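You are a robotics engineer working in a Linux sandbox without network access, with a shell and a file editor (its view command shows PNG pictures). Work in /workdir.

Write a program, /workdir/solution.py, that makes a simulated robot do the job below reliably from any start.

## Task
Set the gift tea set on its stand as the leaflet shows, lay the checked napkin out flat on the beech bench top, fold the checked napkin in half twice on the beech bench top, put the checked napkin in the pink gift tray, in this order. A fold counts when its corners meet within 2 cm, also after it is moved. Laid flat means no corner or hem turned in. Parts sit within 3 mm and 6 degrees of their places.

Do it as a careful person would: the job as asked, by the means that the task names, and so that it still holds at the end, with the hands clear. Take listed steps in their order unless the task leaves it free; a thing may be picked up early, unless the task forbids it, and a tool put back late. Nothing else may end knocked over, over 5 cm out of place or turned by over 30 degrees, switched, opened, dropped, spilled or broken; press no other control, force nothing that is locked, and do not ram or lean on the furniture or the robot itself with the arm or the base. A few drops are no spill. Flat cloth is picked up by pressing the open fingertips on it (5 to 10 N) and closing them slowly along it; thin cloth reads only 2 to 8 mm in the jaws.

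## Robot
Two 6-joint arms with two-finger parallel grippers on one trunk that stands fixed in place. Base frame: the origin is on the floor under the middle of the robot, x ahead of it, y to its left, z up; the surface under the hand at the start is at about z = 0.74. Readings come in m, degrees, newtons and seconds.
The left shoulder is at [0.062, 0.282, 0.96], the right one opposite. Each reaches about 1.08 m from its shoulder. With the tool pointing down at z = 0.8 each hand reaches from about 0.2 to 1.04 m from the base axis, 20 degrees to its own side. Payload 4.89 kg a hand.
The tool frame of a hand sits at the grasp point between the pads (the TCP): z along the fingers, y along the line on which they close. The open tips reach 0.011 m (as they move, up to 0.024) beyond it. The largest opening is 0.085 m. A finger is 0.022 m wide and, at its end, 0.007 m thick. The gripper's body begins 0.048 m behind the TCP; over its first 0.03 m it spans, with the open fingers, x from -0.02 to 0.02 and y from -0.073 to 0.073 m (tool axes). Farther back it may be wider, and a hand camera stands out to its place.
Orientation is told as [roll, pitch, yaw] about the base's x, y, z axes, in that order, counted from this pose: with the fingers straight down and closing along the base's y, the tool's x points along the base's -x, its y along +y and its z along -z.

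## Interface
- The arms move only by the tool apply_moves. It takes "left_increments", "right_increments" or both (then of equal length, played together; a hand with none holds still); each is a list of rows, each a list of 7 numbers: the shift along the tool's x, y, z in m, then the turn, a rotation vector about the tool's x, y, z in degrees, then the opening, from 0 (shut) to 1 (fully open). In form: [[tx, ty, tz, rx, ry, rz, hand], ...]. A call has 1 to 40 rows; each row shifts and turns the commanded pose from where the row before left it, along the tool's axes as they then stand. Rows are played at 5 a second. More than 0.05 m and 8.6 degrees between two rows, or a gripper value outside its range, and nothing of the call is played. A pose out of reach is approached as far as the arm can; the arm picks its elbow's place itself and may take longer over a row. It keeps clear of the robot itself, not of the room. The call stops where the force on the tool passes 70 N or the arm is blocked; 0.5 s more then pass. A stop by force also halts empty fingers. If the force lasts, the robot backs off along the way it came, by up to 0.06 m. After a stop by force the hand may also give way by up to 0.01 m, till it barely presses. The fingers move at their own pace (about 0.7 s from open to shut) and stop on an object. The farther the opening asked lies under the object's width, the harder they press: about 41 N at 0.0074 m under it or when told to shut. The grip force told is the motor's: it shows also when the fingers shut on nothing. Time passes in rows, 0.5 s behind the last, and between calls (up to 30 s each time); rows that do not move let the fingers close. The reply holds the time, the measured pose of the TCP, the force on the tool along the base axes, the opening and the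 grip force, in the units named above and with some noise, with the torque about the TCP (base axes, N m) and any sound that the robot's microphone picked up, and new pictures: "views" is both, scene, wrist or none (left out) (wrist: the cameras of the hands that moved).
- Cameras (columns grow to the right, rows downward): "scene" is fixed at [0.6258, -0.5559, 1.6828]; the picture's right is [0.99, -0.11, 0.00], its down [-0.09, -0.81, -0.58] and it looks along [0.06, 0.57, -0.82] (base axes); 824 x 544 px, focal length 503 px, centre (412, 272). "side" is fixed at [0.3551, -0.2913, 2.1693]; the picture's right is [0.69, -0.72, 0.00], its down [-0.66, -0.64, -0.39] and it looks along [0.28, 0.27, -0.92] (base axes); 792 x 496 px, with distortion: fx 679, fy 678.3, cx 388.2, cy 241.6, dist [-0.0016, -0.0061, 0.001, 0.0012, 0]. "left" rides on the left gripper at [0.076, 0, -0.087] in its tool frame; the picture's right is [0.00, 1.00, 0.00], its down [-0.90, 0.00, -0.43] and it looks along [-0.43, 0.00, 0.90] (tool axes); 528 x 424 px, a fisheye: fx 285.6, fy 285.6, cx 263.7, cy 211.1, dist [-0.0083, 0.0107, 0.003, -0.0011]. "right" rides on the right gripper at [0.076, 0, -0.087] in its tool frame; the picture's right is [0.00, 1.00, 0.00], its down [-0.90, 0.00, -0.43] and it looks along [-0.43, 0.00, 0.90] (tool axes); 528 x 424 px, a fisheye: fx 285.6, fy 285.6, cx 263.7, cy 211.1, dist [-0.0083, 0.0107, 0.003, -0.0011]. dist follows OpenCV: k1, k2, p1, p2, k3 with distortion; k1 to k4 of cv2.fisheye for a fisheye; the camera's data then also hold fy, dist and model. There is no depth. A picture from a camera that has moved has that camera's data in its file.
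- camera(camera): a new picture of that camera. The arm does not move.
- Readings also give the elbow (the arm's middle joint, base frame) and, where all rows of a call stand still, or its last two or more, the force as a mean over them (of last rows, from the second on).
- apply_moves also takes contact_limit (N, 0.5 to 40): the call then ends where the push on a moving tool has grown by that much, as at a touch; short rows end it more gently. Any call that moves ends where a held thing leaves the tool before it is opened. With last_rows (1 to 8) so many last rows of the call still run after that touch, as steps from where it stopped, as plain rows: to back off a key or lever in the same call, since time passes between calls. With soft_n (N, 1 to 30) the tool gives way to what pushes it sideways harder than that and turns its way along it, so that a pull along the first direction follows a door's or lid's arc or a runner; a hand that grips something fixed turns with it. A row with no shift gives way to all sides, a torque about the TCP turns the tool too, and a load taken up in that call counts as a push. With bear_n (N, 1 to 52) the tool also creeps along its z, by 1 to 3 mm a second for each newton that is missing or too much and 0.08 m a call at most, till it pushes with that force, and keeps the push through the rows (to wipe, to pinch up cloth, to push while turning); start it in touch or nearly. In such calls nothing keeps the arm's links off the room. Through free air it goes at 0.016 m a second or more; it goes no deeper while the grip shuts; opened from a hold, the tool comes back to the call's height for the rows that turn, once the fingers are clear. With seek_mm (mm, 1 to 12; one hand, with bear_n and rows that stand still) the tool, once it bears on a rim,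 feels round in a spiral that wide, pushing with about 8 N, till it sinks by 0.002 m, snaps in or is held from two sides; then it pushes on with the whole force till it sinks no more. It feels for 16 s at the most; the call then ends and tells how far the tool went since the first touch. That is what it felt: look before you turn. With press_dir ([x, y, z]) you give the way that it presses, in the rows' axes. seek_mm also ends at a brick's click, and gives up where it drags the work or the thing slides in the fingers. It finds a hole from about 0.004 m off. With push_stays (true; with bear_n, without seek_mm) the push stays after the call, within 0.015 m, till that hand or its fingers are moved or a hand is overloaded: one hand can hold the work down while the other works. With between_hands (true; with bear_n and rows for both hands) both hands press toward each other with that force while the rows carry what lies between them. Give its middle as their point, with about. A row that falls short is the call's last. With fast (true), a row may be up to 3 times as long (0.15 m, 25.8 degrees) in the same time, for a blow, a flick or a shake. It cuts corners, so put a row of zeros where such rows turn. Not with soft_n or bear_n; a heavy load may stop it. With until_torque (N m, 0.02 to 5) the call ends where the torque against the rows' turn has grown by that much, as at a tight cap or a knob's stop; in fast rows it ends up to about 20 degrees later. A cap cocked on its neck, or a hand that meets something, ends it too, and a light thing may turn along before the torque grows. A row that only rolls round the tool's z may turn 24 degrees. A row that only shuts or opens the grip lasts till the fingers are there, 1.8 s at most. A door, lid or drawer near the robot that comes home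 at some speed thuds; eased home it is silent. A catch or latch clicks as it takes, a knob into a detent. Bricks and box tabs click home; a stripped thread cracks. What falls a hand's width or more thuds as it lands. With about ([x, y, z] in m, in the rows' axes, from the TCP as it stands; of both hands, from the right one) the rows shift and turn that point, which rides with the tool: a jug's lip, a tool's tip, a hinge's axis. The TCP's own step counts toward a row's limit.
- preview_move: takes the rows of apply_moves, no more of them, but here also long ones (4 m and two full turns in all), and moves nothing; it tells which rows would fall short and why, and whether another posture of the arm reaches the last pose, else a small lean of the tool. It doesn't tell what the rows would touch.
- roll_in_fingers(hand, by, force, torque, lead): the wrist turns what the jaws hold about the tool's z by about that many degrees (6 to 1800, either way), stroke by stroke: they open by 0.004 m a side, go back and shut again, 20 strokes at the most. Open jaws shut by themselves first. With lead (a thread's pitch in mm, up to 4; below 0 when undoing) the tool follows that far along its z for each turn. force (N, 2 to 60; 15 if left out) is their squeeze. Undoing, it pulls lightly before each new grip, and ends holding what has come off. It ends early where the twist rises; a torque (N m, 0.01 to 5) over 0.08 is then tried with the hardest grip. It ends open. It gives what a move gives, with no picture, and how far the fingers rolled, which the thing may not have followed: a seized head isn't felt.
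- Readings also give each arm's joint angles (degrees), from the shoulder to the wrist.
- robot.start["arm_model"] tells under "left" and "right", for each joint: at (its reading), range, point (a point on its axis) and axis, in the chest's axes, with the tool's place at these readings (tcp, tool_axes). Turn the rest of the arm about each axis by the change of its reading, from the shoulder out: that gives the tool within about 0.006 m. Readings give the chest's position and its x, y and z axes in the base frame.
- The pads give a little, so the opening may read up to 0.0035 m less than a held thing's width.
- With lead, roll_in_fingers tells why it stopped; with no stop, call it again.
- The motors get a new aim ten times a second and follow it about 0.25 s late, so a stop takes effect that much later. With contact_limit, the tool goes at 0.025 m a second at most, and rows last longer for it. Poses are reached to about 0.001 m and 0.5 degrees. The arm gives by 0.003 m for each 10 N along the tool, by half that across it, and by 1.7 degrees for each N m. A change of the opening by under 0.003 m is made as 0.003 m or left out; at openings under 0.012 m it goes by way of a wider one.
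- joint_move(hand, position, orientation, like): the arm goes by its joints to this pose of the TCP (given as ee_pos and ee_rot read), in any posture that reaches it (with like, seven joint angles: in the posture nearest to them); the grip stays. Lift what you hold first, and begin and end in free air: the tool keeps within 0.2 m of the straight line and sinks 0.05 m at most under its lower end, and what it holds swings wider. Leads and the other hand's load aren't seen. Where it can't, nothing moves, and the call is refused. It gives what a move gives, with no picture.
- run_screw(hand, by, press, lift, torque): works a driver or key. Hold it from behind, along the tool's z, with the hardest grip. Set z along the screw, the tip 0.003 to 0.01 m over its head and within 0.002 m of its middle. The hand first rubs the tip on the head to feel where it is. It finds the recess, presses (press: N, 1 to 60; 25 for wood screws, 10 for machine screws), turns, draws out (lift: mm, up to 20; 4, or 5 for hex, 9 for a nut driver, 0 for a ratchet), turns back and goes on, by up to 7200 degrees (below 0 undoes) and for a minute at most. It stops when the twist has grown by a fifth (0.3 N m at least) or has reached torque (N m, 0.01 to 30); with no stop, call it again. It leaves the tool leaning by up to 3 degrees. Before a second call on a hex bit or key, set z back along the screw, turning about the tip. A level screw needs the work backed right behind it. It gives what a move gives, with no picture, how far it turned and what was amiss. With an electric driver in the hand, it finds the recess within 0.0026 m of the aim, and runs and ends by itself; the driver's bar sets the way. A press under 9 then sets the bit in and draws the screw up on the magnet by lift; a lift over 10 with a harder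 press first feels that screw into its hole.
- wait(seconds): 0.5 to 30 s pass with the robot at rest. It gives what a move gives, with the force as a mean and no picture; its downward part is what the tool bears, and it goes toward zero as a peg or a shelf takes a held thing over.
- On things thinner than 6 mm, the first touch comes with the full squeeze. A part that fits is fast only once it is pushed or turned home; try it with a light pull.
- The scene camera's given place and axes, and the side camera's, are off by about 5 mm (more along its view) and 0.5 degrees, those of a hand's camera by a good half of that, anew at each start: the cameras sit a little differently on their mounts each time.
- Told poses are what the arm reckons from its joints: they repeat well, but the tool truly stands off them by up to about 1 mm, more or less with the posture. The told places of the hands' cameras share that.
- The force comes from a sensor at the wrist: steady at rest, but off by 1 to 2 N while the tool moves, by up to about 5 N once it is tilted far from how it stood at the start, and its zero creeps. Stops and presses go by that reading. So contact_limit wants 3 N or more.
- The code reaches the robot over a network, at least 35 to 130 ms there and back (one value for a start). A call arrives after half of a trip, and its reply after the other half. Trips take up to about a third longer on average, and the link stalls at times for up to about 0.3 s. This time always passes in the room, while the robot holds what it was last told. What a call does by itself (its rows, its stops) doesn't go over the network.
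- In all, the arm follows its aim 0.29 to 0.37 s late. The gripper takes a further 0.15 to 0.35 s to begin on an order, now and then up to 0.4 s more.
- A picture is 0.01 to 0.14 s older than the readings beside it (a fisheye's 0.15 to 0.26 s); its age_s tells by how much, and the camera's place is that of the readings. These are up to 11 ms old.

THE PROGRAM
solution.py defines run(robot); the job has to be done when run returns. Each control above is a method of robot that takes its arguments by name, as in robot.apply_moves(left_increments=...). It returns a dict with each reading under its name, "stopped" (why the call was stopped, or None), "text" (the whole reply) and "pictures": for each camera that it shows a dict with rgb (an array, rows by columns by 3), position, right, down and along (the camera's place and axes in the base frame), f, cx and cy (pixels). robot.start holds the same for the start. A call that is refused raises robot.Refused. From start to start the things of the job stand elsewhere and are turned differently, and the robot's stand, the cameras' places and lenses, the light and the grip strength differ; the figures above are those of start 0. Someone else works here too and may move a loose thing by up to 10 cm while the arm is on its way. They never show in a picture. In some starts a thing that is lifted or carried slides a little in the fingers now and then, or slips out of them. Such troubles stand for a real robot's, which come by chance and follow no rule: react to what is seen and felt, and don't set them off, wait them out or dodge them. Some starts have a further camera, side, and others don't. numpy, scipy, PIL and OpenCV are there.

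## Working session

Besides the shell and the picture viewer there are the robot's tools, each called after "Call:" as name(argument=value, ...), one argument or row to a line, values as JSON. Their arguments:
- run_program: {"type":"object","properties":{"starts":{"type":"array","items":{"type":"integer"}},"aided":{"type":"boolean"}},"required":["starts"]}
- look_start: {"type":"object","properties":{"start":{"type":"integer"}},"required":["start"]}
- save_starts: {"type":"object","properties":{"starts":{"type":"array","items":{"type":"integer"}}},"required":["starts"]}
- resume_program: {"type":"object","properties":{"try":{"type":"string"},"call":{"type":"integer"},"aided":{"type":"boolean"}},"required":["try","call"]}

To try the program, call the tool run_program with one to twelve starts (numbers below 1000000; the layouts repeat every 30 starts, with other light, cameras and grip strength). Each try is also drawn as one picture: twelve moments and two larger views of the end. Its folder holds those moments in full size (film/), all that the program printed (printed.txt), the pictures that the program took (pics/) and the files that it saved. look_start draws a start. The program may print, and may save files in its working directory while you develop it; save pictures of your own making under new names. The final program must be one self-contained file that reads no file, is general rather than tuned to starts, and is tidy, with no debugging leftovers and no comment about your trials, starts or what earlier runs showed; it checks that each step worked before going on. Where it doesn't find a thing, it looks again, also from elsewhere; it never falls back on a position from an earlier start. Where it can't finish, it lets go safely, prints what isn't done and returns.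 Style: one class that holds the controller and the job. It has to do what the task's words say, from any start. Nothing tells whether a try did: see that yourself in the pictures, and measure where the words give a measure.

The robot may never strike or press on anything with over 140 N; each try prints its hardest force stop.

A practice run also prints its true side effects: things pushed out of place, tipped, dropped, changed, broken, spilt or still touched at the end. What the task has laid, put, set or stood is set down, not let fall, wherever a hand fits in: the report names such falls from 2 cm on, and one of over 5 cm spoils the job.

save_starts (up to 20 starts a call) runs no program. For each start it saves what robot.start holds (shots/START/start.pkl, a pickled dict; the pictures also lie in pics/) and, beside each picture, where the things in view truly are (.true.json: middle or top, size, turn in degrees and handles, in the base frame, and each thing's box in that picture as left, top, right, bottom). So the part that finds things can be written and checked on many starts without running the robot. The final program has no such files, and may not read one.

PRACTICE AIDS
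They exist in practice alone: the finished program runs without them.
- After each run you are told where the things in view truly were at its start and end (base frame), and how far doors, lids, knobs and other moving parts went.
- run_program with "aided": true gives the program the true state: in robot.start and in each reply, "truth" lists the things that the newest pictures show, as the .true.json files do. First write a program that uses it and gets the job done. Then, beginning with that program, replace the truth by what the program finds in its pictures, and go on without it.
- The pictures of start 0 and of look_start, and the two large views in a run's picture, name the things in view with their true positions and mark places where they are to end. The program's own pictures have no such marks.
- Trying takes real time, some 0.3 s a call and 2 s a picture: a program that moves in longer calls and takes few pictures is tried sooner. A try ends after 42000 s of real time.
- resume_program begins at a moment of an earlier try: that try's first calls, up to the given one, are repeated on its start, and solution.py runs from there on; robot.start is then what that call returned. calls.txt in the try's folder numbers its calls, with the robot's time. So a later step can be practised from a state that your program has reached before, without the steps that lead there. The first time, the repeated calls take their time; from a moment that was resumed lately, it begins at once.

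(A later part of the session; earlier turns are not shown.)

```bash
cd /workdir && cat src/a_model.py
```

```text
# Shapes of the parts in mm, x toward the pot's spout and the cup's handle. Each is made of coloured chains of level
# rings (x, z, radius of the ring, radius of its wire); two neighbours in a chain span a convex piece.
GREY, MAGENTA, ORANGE, OLIVE, DARK = (125, 125, 125), (150, 22, 140), (165, 72, 85), (105, 102, 28), (24, 22, 5)
SHAPES = {
    "pot": [(MAGENTA, [(0, 5.9, 13.1, 5.6)]),
            (OLIVE, [(0, 23.3, 3.5, 12.8), (0, 31.5, 7.2, 9.5)]),
            (OLIVE, [(13, 18.2, 0, 4.5), (21.1, 24.6, 0, 5.3), (27.1, 36.2, 0, 4), (34.8, 43.6, 0, 2.3)]),
            (OLIVE, [(-16, 19.5, 0, 2.6), (-24.5, 21.7, 0, 2.3), (-26.5, 30.6, 0, 2.6), (-23.9, 39.1, 0, 2.6),
                     (-19.7, 41.2, 0, 2.7), (-14, 39, 0, 2.6)]),
            (ORANGE, [(0, 41.7, 12.6, 1.8)]),
            (DARK, [(0, 43.4, 10.4, 0)])],
    "lid": [(OLIVE, [(0, 1.2, 6, 1.3), (0, 6.9, 6.6, 1.4)]),
            (OLIVE, [(0, 9.3, 8.7, 2.8), (0, 17, 3.2, 2.4)]),
            (MAGENTA, [(0, 22.1, 0, 3.6)])],
    "cup": [(MAGENTA, [(0, 2.9, 12.1, 3)]),
            (OLIVE, [(0, 9.1, 5.4, 3.9), (0, 18.2, 9.2, 1.4)]),
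            (OLIVE, [(9.2, 9.9, 0, 2), (14.8, 9.9, 0, 1.4), (17.5, 14.4, 0, 1.8), (15.5, 19.4, 0, 1.8), (9, 19, 0, 1.9)]),
            (MAGENTA, [(0, 21, 9, 1.8)]),
            (DARK, [(0, 21.8, 6.4, 0)])]}
MIDDLE = {"pot": 0.025 * UP, "lid": 0.011 * UP, "cup": 0.01 * UP}
RADIUS = {"pot": 0.042, "lid": 0.016, "cup": 0.021}
LYING = {"pot": (93, 78), "lid": (55, None), "cup": (106, 113)}
RIGHTING = {"pot": (8, 15, 22), "lid": (8, 15), "cup": (15, 25, 35, 45)}
ORDER = ("pot", "lid", "cup", "cup", "cup", "cup")
SEAT_FLOOR, LID_HEIGHT, LID_HOLE = 0.0125, 0.037, 0.007
# Where the pads may hold a part: middle and width in mm, the line on which they close (None: any level one), cost.
HOLDS = {"pot": [((0, 0, 29), 36, (0, 1, 0), 0), ((4.2, 0, 37.1), 67.4, (0.99, 0, 0.14), 2), ((0, 0, 5.9), 37.4, None, 2)],
         "lid": [((0, 0, 9.3), 23, None, 0)],
         "cup": [((0, 0, 21), 21.6, None, 0), ((0, 0, 2.9), 30.2, None, 1)]}
PLAY = 0.012
CIRCLE = np.array([heading(a)[:2] for a in range(0, 360, 20)])


def pieces_of(shape, steps):
    """The convex pieces of a shape, each a colour and its balls (x, y, z, radius) in m."""
    pieces = []
    for colour, rings in shape:
        for pair in list(zip(rings, rings[1:])) or [rings]:
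            balls = [(x + ring * u, ring * v, z, wire) for x, z, ring, wire in np.linspace(pair[0], pair[-1], steps ** (len(pair) - 1))
                     for u, v in CIRCLE[:None if ring else 1]]
            pieces.append((colour, np.array(balls) / 1000))
    return pieces


PIECES = {kind: pieces_of(shape, 2) for kind, shape in SHAPES.items()}
BALLS = {kind: np.vstack([balls for _, balls in pieces_of(shape, 4)]) for kind, shape in SHAPES.items()}


def middle_of(kind, pose):
    return pose[0] + pose[1] @ MIDDLE[kind]


def balls_of(kind, pose):
    return np.column_stack([pose[0] + BALLS[kind][:, :3] @ pose[1].T, BALLS[kind][:, 3]])


@functools.cache
def grips(kind):
    """For each hold of a part: its width, and the tool poses in the part's axes that take it there, with their costs."""
    holds = []
    for middle, width, line, price in HOLDS[kind]:
        width, found = width / 1000, []
        for y in (unit(line), -unit(line)) if line else [heading(a) for a in range(0, 360, 15)]:
            x = unit(np.cross(UP, y))
            for lean in range(0, 360, 10):
                axes = turn(y, lean) @ np.column_stack([x, y, np.cross(x, y)])
                found += [(np.array(middle) / 1000 + axes @ [aside, 0, depth - tip_reach(width / JAWS)], axes,
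                           price + 0.005 / depth + (aside / 0.005) ** 2 + 0.3 * abs(y[0]))
                          for aside in (0, -0.004, 0.004, -0.007, 0.007) for depth in (0.002, 0.004, 0.008)]
        p, axes, cost = (np.array(column) for column in zip(*found))
        close, wide = (gripper_gap(BALLS[kind], p, axes, (width + play) / JAWS) for play in (0.004, PLAY))
        fit = (close > 0.0015) & (wide > 0.002)
        holds.append((width, p[fit], axes[fit], (cost + np.maximum(0, 0.005 - wide) / 0.002)[fit]))
    return holds


def marks(image, blur):
    """+1 where an image shows olive, -1 where it shows magenta or orange, 0 elsewhere."""
    green = tones(image, blur)[1]
    return np.clip((green - 0.05) / 0.22, 0, 1) - np.clip((-green - 0.1) / 0.45, 0, 1)


def paint(canvas, view, kind, pose):
    """Draws a part on a canvas that spans the view."""
    eye, scale = (view["eye"] - pose[0]) @ pose[1], len(canvas) / view["span"]
    for colour, balls in sorted(PIECES[kind], key=lambda piece: -abs(piece[1][0, 2] + piece[1][-1, 2] - 2 * eye[2])):
        q = (balls[:, :3] - eye) @ (pose[1].T @ view["axes"])
        rim = (q[:, None, :2] + balls[:, None, 3:] * CIRCLE) / q[:, None, 2:] * scale + (len(canvas) - 1) / 2
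        cv2.fillConvexPoly(canvas, cv2.convexHull((16 * rim.reshape(-1, 2)).astype(np.int32)), colour, shift=4)
    return canvas


def window(picture, centre, radius, cell, others=()):
    """What a picture shows round a point, as a plain camera aimed at it would see it, and the other parts there."""
    eye, n = picture["position"], int(2 * radius / cell)
    along, distance = unit(centre - eye), np.linalg.norm(centre - eye)
    right = unit(np.cross(picture["axes"][:, 1], along))
    down, steps = np.cross(along, right), (np.arange(n) - (n - 1) / 2) * cell
    u, v = project(picture, centre + steps[:, None] * right + steps[:, None, None] * down).astype(np.float32).transpose(2, 0, 1)
    view = {"eye": eye, "axes": np.column_stack([right, down, along]), "span": n * cell / distance,
            "marks": marks(cv2.remap(picture["rgb"], u, v, cv2.INTER_LINEAR), 0.6),
            "behind": np.full((3 * n, 3 * n, 3), GREY, np.uint8)}
    before = np.zeros((n, n, 3), np.uint8)
    for other in others:
        ray = middle_of(*other) - eye
        if angle(ray, along) < 40:
            paint(view["behind"] if np.linalg.norm(ray) > distance else before, view, *other)
    view["seen"] = cv2.remap(picture["seen"], u, v, cv2.INTER_NEAREST) * ~grown(before.any(-1), 0.0015 / cell)
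    return view


def expected(view, part=None):
    canvas = paint(view["behind"].copy(), view, *part) if part else view["behind"]
    return marks(cv2.resize(canvas, view["marks"].shape, interpolation=cv2.INTER_AREA).astype(np.float32), 1.1)


def misfit(views, kind, pose, blur):
    errors = [(expected(view, (kind, pose)) - view["marks"]) * view["seen"] for view in views]
    return np.concatenate([cv2.GaussianBlur(error, (0, 0), blur).ravel() for error in errors])


def mismatch(view, kind, pose):
    """How badly the part at this pose explains the view there: 0 if fully, 1 if it could as well be missing."""
    shape = paint(np.zeros((*view["marks"].shape, 3), np.uint8), view, kind, pose).any(-1)
    near, drawn = grown(shape, 3) * view["seen"], expected(view, (kind, pose))
    return (np.sum(near * (drawn - view["marks"]) ** 2) + 5) / (np.sum(near * (drawn - expected(view)) ** 2) + 5)


def nudged(kind, pose, change):
    """The pose shifted (mm) and turned about the part's middle (in steps of 3 degrees)."""
    axes = Rotation.from_rotvec(3 * change[3:], degrees=True).as_matrix() @ pose[1]
    return middle_of(kind, pose) + change[:3] / 1000 - axes @ MIDDLE[kind], axes


def refine(views, kind, pose, blur, freedom=np.eye(6)):
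    """The nearby pose at which the part best explains the views, and the error that is left."""
    errors, step = misfit(views, kind, pose, blur), 0.3 + 0.3 * blur
    for _ in range(8):
        slopes = np.column_stack([misfit(views, kind, nudged(kind, pose, step * way), blur)
                                  - misfit(views, kind, nudged(kind, pose, -step * way), blur) for way in freedom]) / (2 * step)
        change = -np.linalg.solve(slopes.T @ slopes + 0.3 * np.eye(len(freedom)), slopes.T @ errors) @ freedom
        trials = [nudged(kind, pose, share * np.clip(change, -6, 6)) for share in (0.5, 1, 2)]
        best, left = min(((trial, misfit(views, kind, trial, blur)) for trial in trials), key=lambda t: t[1] @ t[1])
        if left @ left > 0.998 * (errors @ errors):
            break
        pose, errors = best, left
    return pose, float(errors @ errors)


def centred(views, middle):
    """Where the rays through the coloured patches nearest to the views' middles meet."""
    matrix, target = 0.01 * np.eye(3), 0.01 * middle
    for view in views:
        n = len(view["marks"])
        patches = [np.argwhere(patch) - (n - 1) / 2 for patch in blobs(grown(np.abs(view["marks"]) * view["seen"] > 0.4, 2), 60)]
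        for patch in sorted(patches, key=lambda cells: np.linalg.norm(cells, axis=1).min())[:1]:
            ray = unit(view["axes"] @ [*(patch.mean(0)[::-1] * view["span"] / n), 1])
            across = np.eye(3) - np.outer(ray, ray)
            matrix, target = matrix + across, target + across @ view["eye"]
    return np.linalg.solve(matrix, target)


def search(views, kind, middle):
    """The best pose of a part whose middle is near that point, however it is turned, and the error that is left."""
    def error(pose, blur):
        return np.square(misfit(views, kind, pose, blur)).sum()

    spins = range(0, 360, 360 if kind == "lid" else 60)
    turned = [turn(heading(way), tilt) @ turn(UP, spin)
              for tilt, ways in ((0, 1), (35, 6), (65, 10), (95, 12), (125, 9), (155, 4), (180, 1))
              for way in np.arange(ways) * 360 / ways for spin in spins]
    starts = sorted(((middle - axes @ MIDDLE[kind], axes) for axes in turned), key=lambda pose: error(pose, 2.0))
    starts = starts[:5] + [next(pose for pose in starts if pose[1][2, 2] > 0.99)]
    pose = min((refine(views, kind, start, 1.5) for start in starts), key=lambda fit: fit[1])[0]
    pose = min(((pose[0], pose[1] @ turn(UP, spin)) for spin in range(0, 360, 15)), key=lambda spun: error(spun, 1.0))
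    return refine(views, kind, pose, 1.0)
```

```bash
cd /workdir && cat src/b_motion.py
```

```text
class Trouble(Exception):
    """A step could not be done as planned."""


class TeaSetJob:
    """Controller of the two arms and the job that they do."""

    def __init__(self, robot):
        self.robot = robot
        self.reading = robot.start
        self.opening = {hand: 1.0 for hand in SIDE}
        self.mount = {hand: (np.zeros(3), np.eye(3)) for hand in SIDE}
        self.balance = {hand: np.ones(3, np.float32) for hand in SIDE}
        self.front = self.right_edge = self.leaflet = self.stand = self.board = None
        self.tray = self.tray_home = self.napkin = self.heap = None
        self.loose, self.placed = [], {}

    # ------------------------------------------------------------------ motion

    def pose(self, hand):
        turned = Rotation.from_euler("xyz", self.reading[hand + "_ee_rot"], degrees=True).as_matrix()
        return np.array(self.reading[hand + "_ee_pos"], float), turned @ np.diag([-1.0, 1.0, -1.0])

    def width(self, hand):
        return self.reading[hand + "_opening"]

    def holding(self, hand):
        return self.opening[hand] < 0.05 and self.width(hand) > 0.0007

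    def force(self, hand):
        return np.array(self.reading[hand + "_contact_force"], float)

    @staticmethod
    def to(p=None, axes=None, opening=None, rows=1):
        """A waypoint; what is left out stays as it is."""
        return p, axes, opening, rows

    def move(self, ways, step=0.04, degrees=8.0, **options):
        """Plays the hands' waypoints together. True if a touch ended the move early."""
        now = {hand: (self.pose(hand), self.opening[hand]) for hand in ways}
        rows = {hand: [] for hand in ways}
        for waypoints in itertools.zip_longest(*ways.values(), fillvalue=self.to()):
            goals, count = {}, 1
            for hand, (p, axes, opening, least) in zip(ways, waypoints):
                start, was = now[hand]
                goal = (start[0] if p is None else p, start[1] if axes is None else axes)
                goals[hand] = (goal, was if opening is None else float(np.clip(opening, 0, 1)))
                tilt, roll = turns(hand, start, goal)
                count = max(count, least, int(np.ceil(np.linalg.norm(goal[0] - start[0]) / step)),
                            int(np.ceil(np.hypot(np.degrees(np.linalg.norm(tilt)), roll) / degrees)))
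            for hand, (goal, opening) in goals.items():
                poses = between(hand, now[hand][0], goal, np.linspace(0, 1, count + 1))
                for (p, axes), (p1, axes1), g in zip(poses, poses[1:], np.linspace(now[hand][1], opening, count + 1)[1:]):
                    spin = Rotation.from_matrix(axes.T @ axes1).as_rotvec(degrees=True)
                    rows[hand].append([float(v) for v in (*((p1 - p) @ axes), *spin, g)])
            now = goals
        for first in range(0, len(rows[hand]), 40):
            chunk = {hand + "_increments": rows[hand][first:first + 40] for hand in ways}
            self.reading = self.robot.apply_moves(**chunk, **options)
            for hand in ways:
                self.opening[hand] = chunk[hand + "_increments"][-1][6]
            if self.reading["stopped"]:
                if "contact_limit" in options:
                    return True
                raise Trouble("a move was stopped: " + self.reading["stopped"])
        for hand, ((p, axes), _) in now.items():
            if not options and np.linalg.norm(self.pose(hand)[0] - p) > 0.008:
                raise Trouble(f"the {hand} hand fell short of its place")
        return False

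    def go(self, hand, *waypoints, **options):
        return self.move({hand: list(waypoints)}, **options)

    def free(self, poses):
        """Whether the arms reach these poses, clear of each other, the bench and the leaflet."""
        arms = {hand: reach(hand, *poses[hand]) if hand in poses else arm(hand, *self.pose(hand)) for hand in SIDE}
        if any(arms[hand] is None for hand in poses):
            return False
        for hand in poses:
            points, radii = link_points(arms[hand][1])
            points, radii = points[:-14], radii[:-14]
            if (points[:, 2] - radii < BENCH).any() or (self.leaflet_gap(points) < radii + 0.005).any():
                return False
        return None in arms.values() or arm_gap(arms["left"][1], arms["right"][1]) > 0.014

    def leaflet_gap(self, points):
        """Distance of the points from the wedge that the leaning leaflet fills."""
        if self.leaflet is None:
            return np.ones(points.shape[:-1])
        foot, back, half = self.leaflet
        q = points - foot
        return np.max([0.59 * q[..., 2] - 0.81 * q @ back, np.abs(q @ np.cross(UP, back)) - half, q[..., 2] - 0.27], 0)

    def passable(self, stations):
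        """Whether the way through these stations (each: hand -> pose) is free."""
        if not all(self.free(station) for station in stations[1:]):
            return False
        for a, b in zip(stations, stations[1:]):
            ways = {hand: between(hand, a[hand], b[hand], np.linspace(0, 1, 7)[1:-1]) for hand in b}
            if not all(self.free(dict(zip(ways, poses))) for poses in zip(*ways.values())):
                return False
        return True

    @staticmethod
    def aloft(pose, floor):
        """The pose, raised till all of the gripper is above the floor."""
        p, axes = pose
        lowest = p[2] + min((gripper_points(opening, 1) @ axes[2]).min() for opening in (0, 1))
        return p + max(0.0, floor - lowest) * UP, axes

    def route(self, goals, floor=BENCH + 0.1):
        """Stations that take the hands to their goals over everything on the bench, or None."""
        start = {hand: self.pose(hand) for hand in goals}
        lifted, above = ({hand: self.aloft(poses[hand], floor) for hand in goals} for poses in (start, goals))
        rest = {hand: np.array([0.5, 0.3 * SIDE[hand], floor + 0.1]) for hand in goals}
        resting = [{hand: (rest[hand], tool(poses[hand][1][:, 0])) for hand in goals} for poses in (lifted, above)]
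        for start, first in itertools.product(([lifted], [lifted, *resting]), (None, *goals)[:2 * len(goals) - 1]):
            stations = start + ([{**start[-1], first: above[first]}] if first else []) + [above, goals]
            if self.passable(stations):
                return stations
        return None

    def travel(self, goals, opening=None, floor=BENCH + 0.1):
        stations = self.route(goals, floor)
        if stations is None:
            self.park(*(OTHER[hand] for hand in goals))
            stations = self.route(goals, floor)
        if stations is None:
            raise Trouble("no free way for the arm")
        self.move({hand: [self.to(*station[hand], opening if i else None) for i, station in enumerate(stations)]
                   + [self.to(rows=2)] for hand in goals})

    def ways_aside(self, hand):
        """A free way that takes the hand to its resting place beside the work, or None; and the plainest way there."""
        place, now = np.array([0.45, 0.47 * SIDE[hand], 1.0]), self.pose(hand)
        start = self.aloft(now, BENCH + 0.07)
        upright = tool(start[1][:, 0])
        goals = [(place, tool(side)) for side in (upright[:, 0], heading(180), heading(90 * SIDE[hand]))]
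        detours = [[], [(start[0] + 0.03 * UP, upright)], [(np.array([0.6, start[0][1] + 0.1 * SIDE[hand], 0.93]), upright)]]
        ways = [[start, *detour, goal] for detour in detours for goal in goals]
        return next((way for way in ways if self.passable([{hand: pose} for pose in [now, *way]])), None), ways[4]

    def park(self, *hands):
        for hand in (hand for hand in hands if not self.holding(hand)):
            way, blind = self.ways_aside(hand)
            if np.linalg.norm(self.pose(hand)[0] - blind[-1][0]) > 0.01:
                other = None if way else self.ways_aside(OTHER[hand])[0]
                if other and not self.holding(OTHER[hand]):
                    self.go(OTHER[hand], *(self.to(*pose) for pose in other))
                    way = self.ways_aside(hand)[0]
                self.go(hand, *(self.to(*pose) for pose in way or blind))

    def effort(self, hand, pose):
        """How far the joints have to go to this pose, in degrees."""
        a, b = arm(hand, *self.pose(hand)), arm(hand, *pose)
        return np.abs(a[0] - b[0]).max() + 0.3 * abs(b[0][5]) if a and b else 360.0

    # ------------------------------------------------------------------ pictures

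    def shoot(self, hand):
        return self.develop(hand, self.robot.camera(camera=hand)["pictures"][hand])

    def develop(self, hand, raw):
        """A hand camera's picture with its calibrated place and a mask of what the gripper leaves visible."""
        p, axes = self.pose(hand)
        picture = {"rgb": raw["rgb"] * self.balance[hand], "hand": hand, "tool": (p, axes), "dist": raw["dist"],
                   "focal": np.array([raw["f"], raw["fy"]]), "centre": np.array([raw["cx"], raw["cy"]]),
                   "told": (np.array(raw["position"]), np.column_stack([raw["right"], raw["down"], raw["along"]]))}
        picture = self.mounted(picture, *self.mount[hand])
        rows, columns = np.indices(raw["rgb"].shape[:2])
        seen = (np.hypot(columns - raw["cx"], rows - raw["cy"]) < 1.02 * raw["f"]).astype(np.uint8)
        sections = gripper_sections(np.clip(self.width(hand) / JAWS, 0, 1))[:-1]
        for a, b, side in ((a, b, side) for a, b in zip(sections, sections[1:]) for side in (-1, 1)):
            corners = [(x * (s[2] + 0.001), side * y, s[3] + 0.001) for s in (a, b) for x in (-1, 1)
                       for y in np.linspace(s[0] - 0.002, s[1] + 0.003, 4)]
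            pixels = project(picture, p + np.array(corners) @ axes.T)
            cv2.fillConvexPoly(seen, cv2.convexHull(pixels.round().astype(np.int32)), 0)
        picture["seen"] = seen
        return picture

    @staticmethod
    def mounted(picture, shift, twist):
        position, axes = picture["told"]
        return {**picture, "position": position + axes @ shift, "axes": axes @ twist}

    def calibrate(self, pictures):
        """Finds where a camera truly sits from the edges of the open fingers in its pictures."""
        first = pictures[0]
        p, axes = first["tool"]
        shade = np.mean([np.log(cv2.GaussianBlur(picture["rgb"][..., 0], (0, 0), 0.8) + 4) for picture in pictures], 0)
        edges = np.linspace(PAD_EDGES[:, 0], PAD_EDGES[:, 1], 12)
        points = p + np.stack([edges, edges * [1, -1, 1]]) @ axes.T
        along = np.diff(project(first, points[:, [0, -1]]), axis=1)
        across = along[..., ::-1] * [1, -1] / np.linalg.norm(along, axis=-1, keepdims=True)
        across *= np.array([[-1, 1, 1], [1, -1, -1]])[:, None, :, None]

        def dullness(millimetres):
            pixels = project(self.mounted(first, np.array(millimetres) / 1000, np.eye(3)), points)
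            light, dark = (map_coordinates(shade, (pixels + s * across).T[::-1], order=1) for s in (1, -1))
            return -np.sqrt(np.maximum((light - dark).mean(1), 0)).sum()

        rough = min(itertools.product(range(-9, 10), range(-9, 10), range(-12, 13, 2)), key=dullness)
        fine = minimize(dullness, rough, method="Nelder-Mead", options={"initial_simplex": rough + np.eye(4, 3)})
        self.mount[first["hand"]] = (fine.x / 1000, np.eye(3))
        for picture in pictures:
            picture.update(self.mounted(picture, *self.mount[first["hand"]]))

    @staticmethod
    def viewpoint(target, distance, bearing, tilt):
        """Tool pose whose camera sees the target from that bearing, tilt degrees off the vertical."""
        side = heading(bearing)
        axes = tool(side, side, tilt - 15)
        return target - axes @ (CAMERA + distance * np.array([-0.259, 0, 0.966])), axes

    def look(self, hands, target, distance, bearings=range(0, 360, 45), tilts=(5, 15, 30)):
        """A picture of the target from the handiest of these viewpoints, or None."""
        for tilt in tilts:
            options = [(hand, self.viewpoint(target, distance, bearing, tilt)) for hand in hands for bearing in bearings]
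            options = [(hand, pose) for hand, pose in options if reach(hand, *pose)]
            for hand, pose in sorted(options, key=lambda option: self.effort(*option)):
                if np.linalg.norm(level(self.pose(OTHER[hand])[0] - target)) < 0.27 or not self.route({hand: pose}):
                    self.park(OTHER[hand])
                if self.route({hand: pose}):
                    self.travel({hand: pose}, 1.0)
                    return self.shoot(hand)
        return None

    @staticmethod
    def plan_view(pictures, low, high, cell, z=BENCH):
        """The plane at height z as seen from straight above: colours, what was seen, and the cells' places."""
        x, y = np.meshgrid(np.arange(low[0], high[0], cell), np.arange(low[1], high[1], cell), indexing="ij")
        places = np.stack([x, y, np.full_like(x, z)], -1)
        image, best = np.ones(places.shape, np.float32), np.zeros(x.shape)
        for picture in pictures:
            u, v = project(picture, places).astype(np.float32).transpose(2, 0, 1)
            rays = picture["position"] - places
            steep = rays[..., 2] / (rays ** 2).sum(-1) * cv2.remap(picture["seen"], u, v, cv2.INTER_NEAREST)
            better = steep > best
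            image[better] = cv2.remap(picture["rgb"], u, v, cv2.INTER_LINEAR, borderMode=cv2.BORDER_REPLICATE)[better]
            best = np.maximum(best, steep)
        return image, best > 0, places
```

```bash
cd /workdir && cat src/d_tea.py
```

```text
    # ------------------------------------------------------------------ seeing the tea set

    def fit_stand(self, pictures):
        """Fits the stand to the edges of its top and of its free seats. False if they are not where it stood."""
        ways = np.array([heading(a) for a in range(0, 360, 15)])
        points = [level(seat) + radius * ways for seat, radius in zip(SEATS, SEAT_RADII)]
        outward = [-ways] * len(SEATS)
        for way, half, length in zip(ways[::6], STAND[:2] * 2, STAND[1::-1] * 2):
            points.append((half - 0.0005) * way + np.linspace(-0.9, 0.9, 20)[:, None] * length * np.cross(UP, way))
            outward.append(np.tile(way, (20, 1)))
        points, outward = np.vstack(points) + STAND[2] * UP, np.vstack(outward)
        steps, place = np.arange(-0.007, 0.0071, 0.00025), np.array([*self.stand[0][:2], self.stand[1]])
        for _ in range(3):
            axes, found = turn(UP, place[2]), []
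            lines = level(place, BENCH) + (points[:, None] + steps[:, None] * outward[:, None]) @ axes.T
            for picture in pictures:
                u, v = project(picture, lines).astype(np.float32).transpose(2, 0, 1)
                colours = cv2.remap(picture["rgb"], u, v, cv2.INTER_LINEAR)
                drop = -gaussian_filter1d(colours[..., 2], 2, order=1) / (colours[:, :8, 2].mean(1, keepdims=True) + 1)
                peaks = (drop > 0.018) & (drop >= np.roll(drop, 1, 1)) & (drop >= np.roll(drop, -1, 1))
                plain = cv2.remap(picture["seen"], u, v, cv2.INTER_NEAREST).all(1) & (np.abs(marks(colours, 0.1)).max(1) < 0.4)
                plain &= np.linalg.norm(lines[:, 0] - picture["position"], axis=1) < 0.26
                found += [(i, lines[i, peaks[i].argmax()] if peaks[i].any() else lines[i, 0]) for i in np.flatnonzero(plain)]
            if len(found) < 30:
                return False
            index, edges = (np.array(column) for column in zip(*found))

            def offsets(place):
                return 1000 * (((edges - level(place, BENCH)) @ turn(UP, place[2]) - points[index]) * outward[index]).sum(1)

            place = least_squares(offsets, place, loss="cauchy", f_scale=0.7, x_scale=[0.001, 0.001, 0.5]).x
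        self.share = np.mean(np.abs(offsets(place)) < 1.5), len(found), np.median(np.abs(offsets(place))), np.median(offsets(place)[index < 120]), np.median(offsets(place)[index >= 120])
        if np.mean(np.abs(offsets(place)) < 2.5) < 0.6:
            return False
        self.stand = (level(place, BENCH), place[2])
        return True

    def take_stock(self, pictures):
        """Finds the loose parts of the tea set in these pictures of the bench."""
        cell, self.loose = 0.003, []
        low, high = (self.front - 0.01, self.right_edge), (self.front + 0.55, self.right_edge + 1.25)
        image, seen, places = self.plan_view(pictures, low, high, cell, BENCH + 0.022)
        coloured = seen & (np.abs(marks(image, 0.5)) > 0.5) & (self.leaflet_gap(places) > 0.01)
        coloured &= box_gap(places, self.tray, TRAY) > 0.01
        while len(self.loose) < 8:
            known = self.parts()
            for part in known:
                coloured &= np.linalg.norm((places - middle_of(*part))[..., :2], axis=-1) > RADIUS[part[0]] + 0.006
            share = cv2.GaussianBlur(coloured.astype(np.float32), (0, 0), 0.012 / cell)
            if share.max() < 0.15:
                return
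            middle = places[np.unravel_index(share.argmax(), share.shape)]
            views = sorted((window(picture, middle, 0.054, 0.0015, known) for picture in pictures), key=lambda view: -view["span"])
            views = [view for view in views if view["seen"].mean() > 0.5][:3]
            fits = {kind: search(views, kind, centred(views, middle)) for kind in SHAPES if views}
            for kind in sorted(fits, key=lambda kind: fits[kind][1])[:1]:
                self.loose.append((kind, fits[kind][0]))
            coloured &= np.linalg.norm(places - middle, axis=-1) > 0.02

    def stand_frame(self):
        return self.stand[0], turn(UP, self.stand[1])

    def parts(self):
        """The parts whose places are known, other than the one being worked on."""
        return self.loose + [(ORDER[slot], joined(self.stand_frame(), pose)) for slot, pose in self.placed.items()]

    def place_of(self, slot):
        """The pose at which the leaflet shows this part."""
        if ORDER[slot] == "lid":
            return joined(self.stand_frame(), (self.placed[0][0] + LID_HEIGHT * UP, np.eye(3)))
        return joined(self.stand_frame(), (level(SEATS[max(0, slot - 1)], SEAT_FLOOR), np.eye(3)))

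    def off_place(self, slot, pose):
        """How far a part is from its place, as a share of what the task allows."""
        p, axes = within(self.place_of(slot), pose)
        twist = angle(axes[:, 2], UP) if ORDER[slot] == "lid" else np.degrees(Rotation.from_matrix(axes).magnitude())
        self.log("off", slot, p * 1000, twist, angle(axes[:, 2], UP))
        return max(np.hypot(*p[:2]) / 0.003, abs(p[2]) / 0.006, twist / 6)

    def look_round(self, target, distance=0.18):
        """Close pictures of a point from three sides."""
        sides = [(75, 100, 50, 125), (180, 155, 205), (285, 260, 310, 235)]
        if self.pose("left")[1][1, 0] < 0:
            sides.reverse()
        pictures = [self.look(["left"], target, distance, bearings, (25, 12)) for bearings in sides]
        return [picture for picture in pictures if picture]

    def examine(self, pictures, kind, pose):
        """The exact pose of a part that is thought to be near this pose, or None if it is not there."""
        middle = middle_of(kind, pose)
        views = [window(picture, middle, RADIUS[kind] + 0.015, 0.001, self.parts()) for picture in pictures]
        pose = min(refine(views, kind, pose, 1.5), search(views, kind, centred(views, middle)), key=lambda fit: fit[1])[0]
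        views = [window(picture, middle_of(kind, pose), RADIUS[kind] + 0.004, 0.0005, self.parts()) for picture in pictures]
        pose = refine(views, kind, pose, 1.0)[0]
        self.log("examine", kind, [round(mismatch(view, kind, pose), 2) for view in views], self.told(kind, pose))
        if len(views) < 2 or np.mean([mismatch(view, kind, pose) for view in views]) > 0.35:
            return None
        balls = balls_of(kind, pose)
        low = (balls[:, 2] - balls[:, 3]).min() - BENCH
        rise = min((floor - low for floor in (0, BOARD[2], BOARD[2] - LID_HOLE * (kind == "lid"))), key=abs)
        return pose[0] + rise * (abs(rise) < 0.003) * UP, pose[1]

    def glimpse(self, picture, kind, pose, held):
        """The pose of a part right before or in the fingers, from one picture; None if it is not there."""
        view = window(picture, middle_of(kind, pose), RADIUS[kind] + 0.008, 0.0005, self.parts())
        freedom = np.eye(6) if held else np.hstack([view["axes"].T[:2], np.zeros((2, 3))])
        found = refine([view], kind, refine([view], kind, pose, 2.5, freedom)[0], 1.0, freedom)[0]
        self.log("glimpse", held, round(mismatch(view, kind, found), 2), 1000 * (middle_of(kind, found) - middle_of(kind, pose)) @ picture["tool"][1],
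                 Rotation.from_matrix(found[1] @ pose[1].T).as_rotvec(degrees=True) @ picture["tool"][1], self.told(kind, found))
        return found if mismatch(view, kind, found) < 0.4 else None

    # ------------------------------------------------------------------ moving the tea set

    def floor_gap(self, points):
        """Distance of the points from the bench and the flat things on it."""
        boxes = ((self.stand, STAND, 0.002), (self.board, BOARD, 0.004), (self.tray, TRAY, 0.008))
        gaps = [box_gap(points, place, np.add(size, (doubt, doubt, 0))) for place, size, doubt in boxes]
        return np.min([points[..., 2] - BENCH, self.leaflet_gap(points), *gaps], 0)

    def cramped(self, p, axes, width):
        """The cost of working the jaws at these tool poses; infinite where they would touch something."""
        cost, fit = np.full(len(p), np.inf), np.flatnonzero(axes[:, 2, 2] < -0.3)
        points = np.vstack([gripper_points((width + play) / JAWS, 0.1) for play in (0, PLAY)])
        margin = np.clip((tip_reach(width / JAWS) - points[:, 2] - 0.005) / 5, 0, 0.007)
        floor = (self.floor_gap(p[fit, None] + points @ axes[fit].transpose(0, 2, 1)) - margin).min(1, initial=1.0)
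        fit, floor = fit[floor > 0], floor[floor > 0]
        balls = self.obstacles()
        shut, wide, cloth = (gripper_gap(some[np.linalg.norm(some[:, :3] - p[0], axis=1) < 0.17], p[fit], axes[fit], (width + play) / JAWS)
                             for some, play in ((balls, 0), (balls, PLAY), (self.heap, PLAY)))
        price = (np.degrees(np.arccos(-axes[fit, 2, 2].clip(-1, 1))) / 32) ** 2 + np.maximum(0, 0.003 - floor) / 0.003
        price += np.maximum(0, 0.01 - wide) / 0.003 + np.clip(-cloth / 0.003, 0, 4)
        cost[fit] = np.where((shut > -0.0005) & (wide > 0.0025), price, np.inf)
        return cost

    def obstacles(self):
        return np.vstack([np.zeros(4), *(balls_of(*part) for part in self.parts())])

    def free_spot(self, near):
        """A bare place on the bench for setting a part down in between."""
        x, y = np.meshgrid(self.front + np.arange(0.1, 0.35, 0.02), self.right_edge + np.arange(0.4, 1.1, 0.02))
        spots = np.column_stack([x.ravel(), y.ravel(), np.full(x.size, BENCH)])
        things = np.vstack([self.heap, self.obstacles()])[:, :3]
        room = np.min([box_gap(spots, *box) for box in ((self.stand, STAND), (self.board, BOARD), (self.tray, TRAY))]
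                      + [np.linalg.norm(spots[:, None] - things, axis=-1).min(1), self.leaflet_gap(spots) - 0.05], 0)
        return spots[np.argmax(np.minimum(room, 0.09) - 0.03 * np.linalg.norm(spots - near, axis=1) - 0.03 * spots[:, 0])]

    def rests(self, kind, pose):
        """Poses at a free spot from which a part settles more nearly upright, with their costs."""
        spot = self.free_spot(pose[0])
        (tilt, side), way = LYING[kind], bearing_of(pose[1][2])
        leans = [(np.eye(3), 4), (pose[1], 26)]
        leans += [(turn(heading(way + aside - 90), lean), 4 + lean / 7) for lean in RIGHTING[kind] for aside in (-30, 0, 30)]
        leans += [(turn(heading(up - 90), tilt), 9 if angle(pose[1][2], UP) > tilt + 20 else 17) for up in ((side, -side) if side else (way,))]
        for axes, price in leans:
            balls = balls_of(kind, (np.zeros(3), axes))
            yield (spot - (balls[:, 2] - balls[:, 3]).min() * UP, axes), price

    def carry_way(self, kind, grip, width, start, end):
        """The two tool poses between which a part is carried, as low as is safe; None if there is no way."""
        start, end = joined(start, grip), joined(end, grip)
        held, points = within(grip, (np.zeros(3), np.eye(3))), gripper_points((width + PLAY) / JAWS, 0.02)
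        others = self.obstacles()
        if not all(reach("left", p - back * axes[:, 2], axes) for p, axes in (start, end) for back in (0, 0.035)):
            return None
        for lift in (0.02, 0.035, 0.05, 0.07, 0.1):
            heights = [middle_of(kind, joined(pose, held))[2] for pose in (start, end)]
            over = [(p + (max(heights) + lift - z) * UP, axes) for (p, axes), z in zip((start, end), heights)]
            for p, axes in between("left", *over, np.linspace(0, 1, 25)):
                balls = balls_of(kind, joined((p, axes), held))
                gaps = np.linalg.norm(balls[:, None, :3] - others[:, :3], axis=-1) - balls[:, 3:] - others[:, 3]
                if min(gaps.min(), (self.floor_gap(balls[:, :3]) - balls[:, 3]).min(), self.floor_gap(p + points @ axes.T).min(),
                       gripper_gap(np.vstack([others, self.heap]), p[None], axes[None], (width + PLAY) / JAWS)[0]) < 0.008:
                    break
            else:
                return over if self.passable([{"left": pose} for pose in (start, start, *over, end)]) else None
        return None

    def carries(self, kind, pose, goal):
        """Grips (tool pose in the part's axes, width) and the poses to which they could take a part, best first."""
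        holds = []
        for width, p, axes, cost in grips(kind):
            taken = joined(pose, (p, axes))
            cost = cost + self.cramped(*taken, width)
            fit = [i for i in np.flatnonzero(cost < cost.min() + 12) if reach("left", taken[0][i], taken[1][i])]
            holds += [(width, p[fit], axes[fit], cost[fit])] * bool(fit)
        for targets, limit in (([(goal, 0)], 6), ([(goal, 0), *self.rests(kind, pose)], np.inf)):
            options = []
            for (width, p, axes, cost), (target, price) in itertools.product(holds, targets):
                total = cost + price + self.cramped(*joined(target, (p, axes)), width)
                options += [(total[i], (p[i], axes[i]), width, target) for i in np.argsort(total)[:80] if total[i] < limit]
            for total, grip, width, target in sorted(options, key=lambda option: option[0]):
                self.total = total
                ends = [target] if target is goal else [(target[0], turn(UP, yaw) @ target[1]) for yaw in range(0, 360, 30)]
                yield from ((grip, width, end) for end in sorted(ends, key=lambda end: 20 * end[1][0, 2] * (end[1][2, 2] < 0.65) - np.trace(pose[1].T @ end[1])))

    def plan_carry(self, kind, pose, goal):
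        for grip, width, end in self.carries(kind, pose, goal):
            (p, axes), (p1, axes1) = joined(pose, grip), joined(end, grip)
            over = self.cramped(p1[None], axes1[None], width)[0] < np.inf and self.carry_way(kind, grip, width, pose, end)
            if over and self.route({"left": (p - 0.035 * axes[:, 2], axes)}):
                self.log("plan", kind, round(self.total, 1), "width", round(width, 3), "direct", end is goal, "tilts", round(angle(axes[:, 2], -UP)),
                         round(angle(axes1[:, 2], -UP)), "rest", round(angle(end[1][:, 2], UP)), "grip", grip[0], grip[1][:, 1], "end", end[0])
                return grip, width, over, end
        raise Trouble(f"no way to take the {kind}")

    def feel_way(self, p, axes, beyond=0.0):
        """Moves the left hand straight there, slowly at the end. Returns how far short it touched something."""
        way = unit(p - self.pose("left")[0])
        touched = (self.go("left", self.to(p - 0.005 * way, axes), step=0.004, contact_limit=5)
                   or self.go("left", self.to(p + beyond * way), step=0.0008, contact_limit=3))
        short = (p - self.pose("left")[0]) @ way
        self.log("feel", touched, round(1000 * short, 1), self.force("left"))
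        if touched:
            self.go("left", self.to(self.pose("left")[0] - 0.0005 * way))
        return short

    def take_part(self, kind, pose, grip, width):
        """Grips a part, if it is still there. Returns its pose."""
        p, axes = joined(pose, grip)
        self.travel({"left": (p - 0.035 * axes[:, 2], axes)}, (width + PLAY) / JAWS)
        pose = self.glimpse(self.shoot("left"), kind, pose, False)
        if pose is None or np.linalg.norm(joined(pose, grip)[0] - p) > 0.004:
            raise Trouble(f"the {kind} has moved")
        if self.feel_way(*joined(pose, grip)) > 0.002:
            raise Trouble(f"the fingers met something on their way to the {kind}")
        self.go("left", self.to(opening=(width + 0.002) / JAWS, rows=3), self.to(opening=(width - 0.005) / JAWS, rows=2), self.to(rows=4))
        self.log("gripped", self.width("left"), self.reading["left_gripper_force"], self.force("left"))
        if self.reading["left_gripper_force"] < 8 or abs(self.width("left") - width + 0.001) > 0.004:
            raise Trouble(f"the {kind} is not in the fingers as planned")
        return pose

    def carry(self, kind, pose, slot):
        """Takes a part to its place, or sets it down more nearly upright. Returns where it was left."""
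        goal = self.place_of(slot)
        if angle(pose[1][:, 2], UP) < 3:
            pose = (pose[0], turn(UP, bearing_of(pose[1][:, 0])))
        grip, width, over, end = self.plan_carry(kind, pose, goal)
        direct = end is goal
        pose = self.take_part(kind, pose, grip, width)
        held = within(self.pose("left"), pose)
        p, axes = joined(end, grip)
        self.glimpse(self.shoot("left"), kind, pose, True)
        self.go("left", *(self.to(*pose) for pose in over), step=0.015, degrees=6)
        for attempt in range(3):
            self.go("left", self.to(p + 0.018 * UP, axes), self.to(rows=2), step=0.01)
            picture = self.shoot("left")
            seen = self.glimpse(picture, kind, joined(self.pose("left"), held), True)
            if seen is None:
                raise Trouble(f"the {kind} has left the fingers")
            if direct and self.fit_stand([picture]):
                end = self.place_of(slot)
            self.log("stand", self.share, self.stand, self.truth.get("tea set stand"))
            held = within(self.pose("left"), seen)
            if kind == "lid":
                end = (end[0], Rotation.from_rotvec(swing(seen[1][:, 2], end[1][:, 2])).as_matrix() @ seen[1])
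            p, axes = joined(end, within(held, (np.zeros(3), np.eye(3))))
            self.go("left", self.to(p + 0.012 * UP, axes), step=0.005)
            if self.feel_way(p, axes, 0.005) < 0.003:
                break
        self.go("left", self.to(opening=(width + 0.003) / JAWS, rows=2), self.to(rows=2), self.to(opening=(width + PLAY) / JAWS, rows=2), self.to(rows=3))
        self.go("left", self.to(self.pose("left")[0] - 0.035 * axes[:, 2]), step=0.008)
        return end

    def set_part(self, slot):
        """Brings one part to its place, looking at it anew after every move."""
        kind = ORDER[slot]
        for attempt in range(12):
            spare = [i for i, part in enumerate(self.loose) if part[0] == kind]
            try:
                if not spare:
                    raise Trouble(f"no {kind} is in sight")
                pose = self.loose.pop(min(spare, key=lambda i: np.linalg.norm(self.loose[i][1][0] - self.place_of(slot)[0])))[1]
                pictures = self.look_round(middle_of(kind, pose))
                if box_gap(pose[0], self.stand, STAND) < 0.05:
                    self.fit_stand(pictures)
                pose = self.examine(pictures, kind, pose)
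                if pose is None:
                    raise Trouble(f"the {kind} is not where it was")
                if self.off_place(slot, pose) < 0.55:
                    self.placed[slot] = within(self.stand_frame(), pose)
                    return
                self.loose.append((kind, self.carry(kind, pose, slot)))
            except Trouble as trouble:
                self.log("TROUBLE", trouble)
                self.let_go_part()
                self.take_stock(self.overview((0.0, 0.07, -0.07)[attempt % 3]))
                self.park("right")
        raise Trouble(f"the {kind} could not be set in its place")

    def let_go_part(self):
        p, axes = self.pose("left")
        if self.reading["left_gripper_force"] > 8:
            self.go("left", self.to(level(p, BENCH)), step=0.002, contact_limit=3)
        self.go("left", self.to(opening=(self.width("left") + PLAY) / JAWS, rows=3), self.to(rows=3))
        self.go("left", self.to(self.pose("left")[0] - 0.03 * axes[:, 2]), step=0.008)

    def set_tea(self):
        for slot in range(len(ORDER)):
            if slot not in self.placed:
                self.set_part(slot)
```

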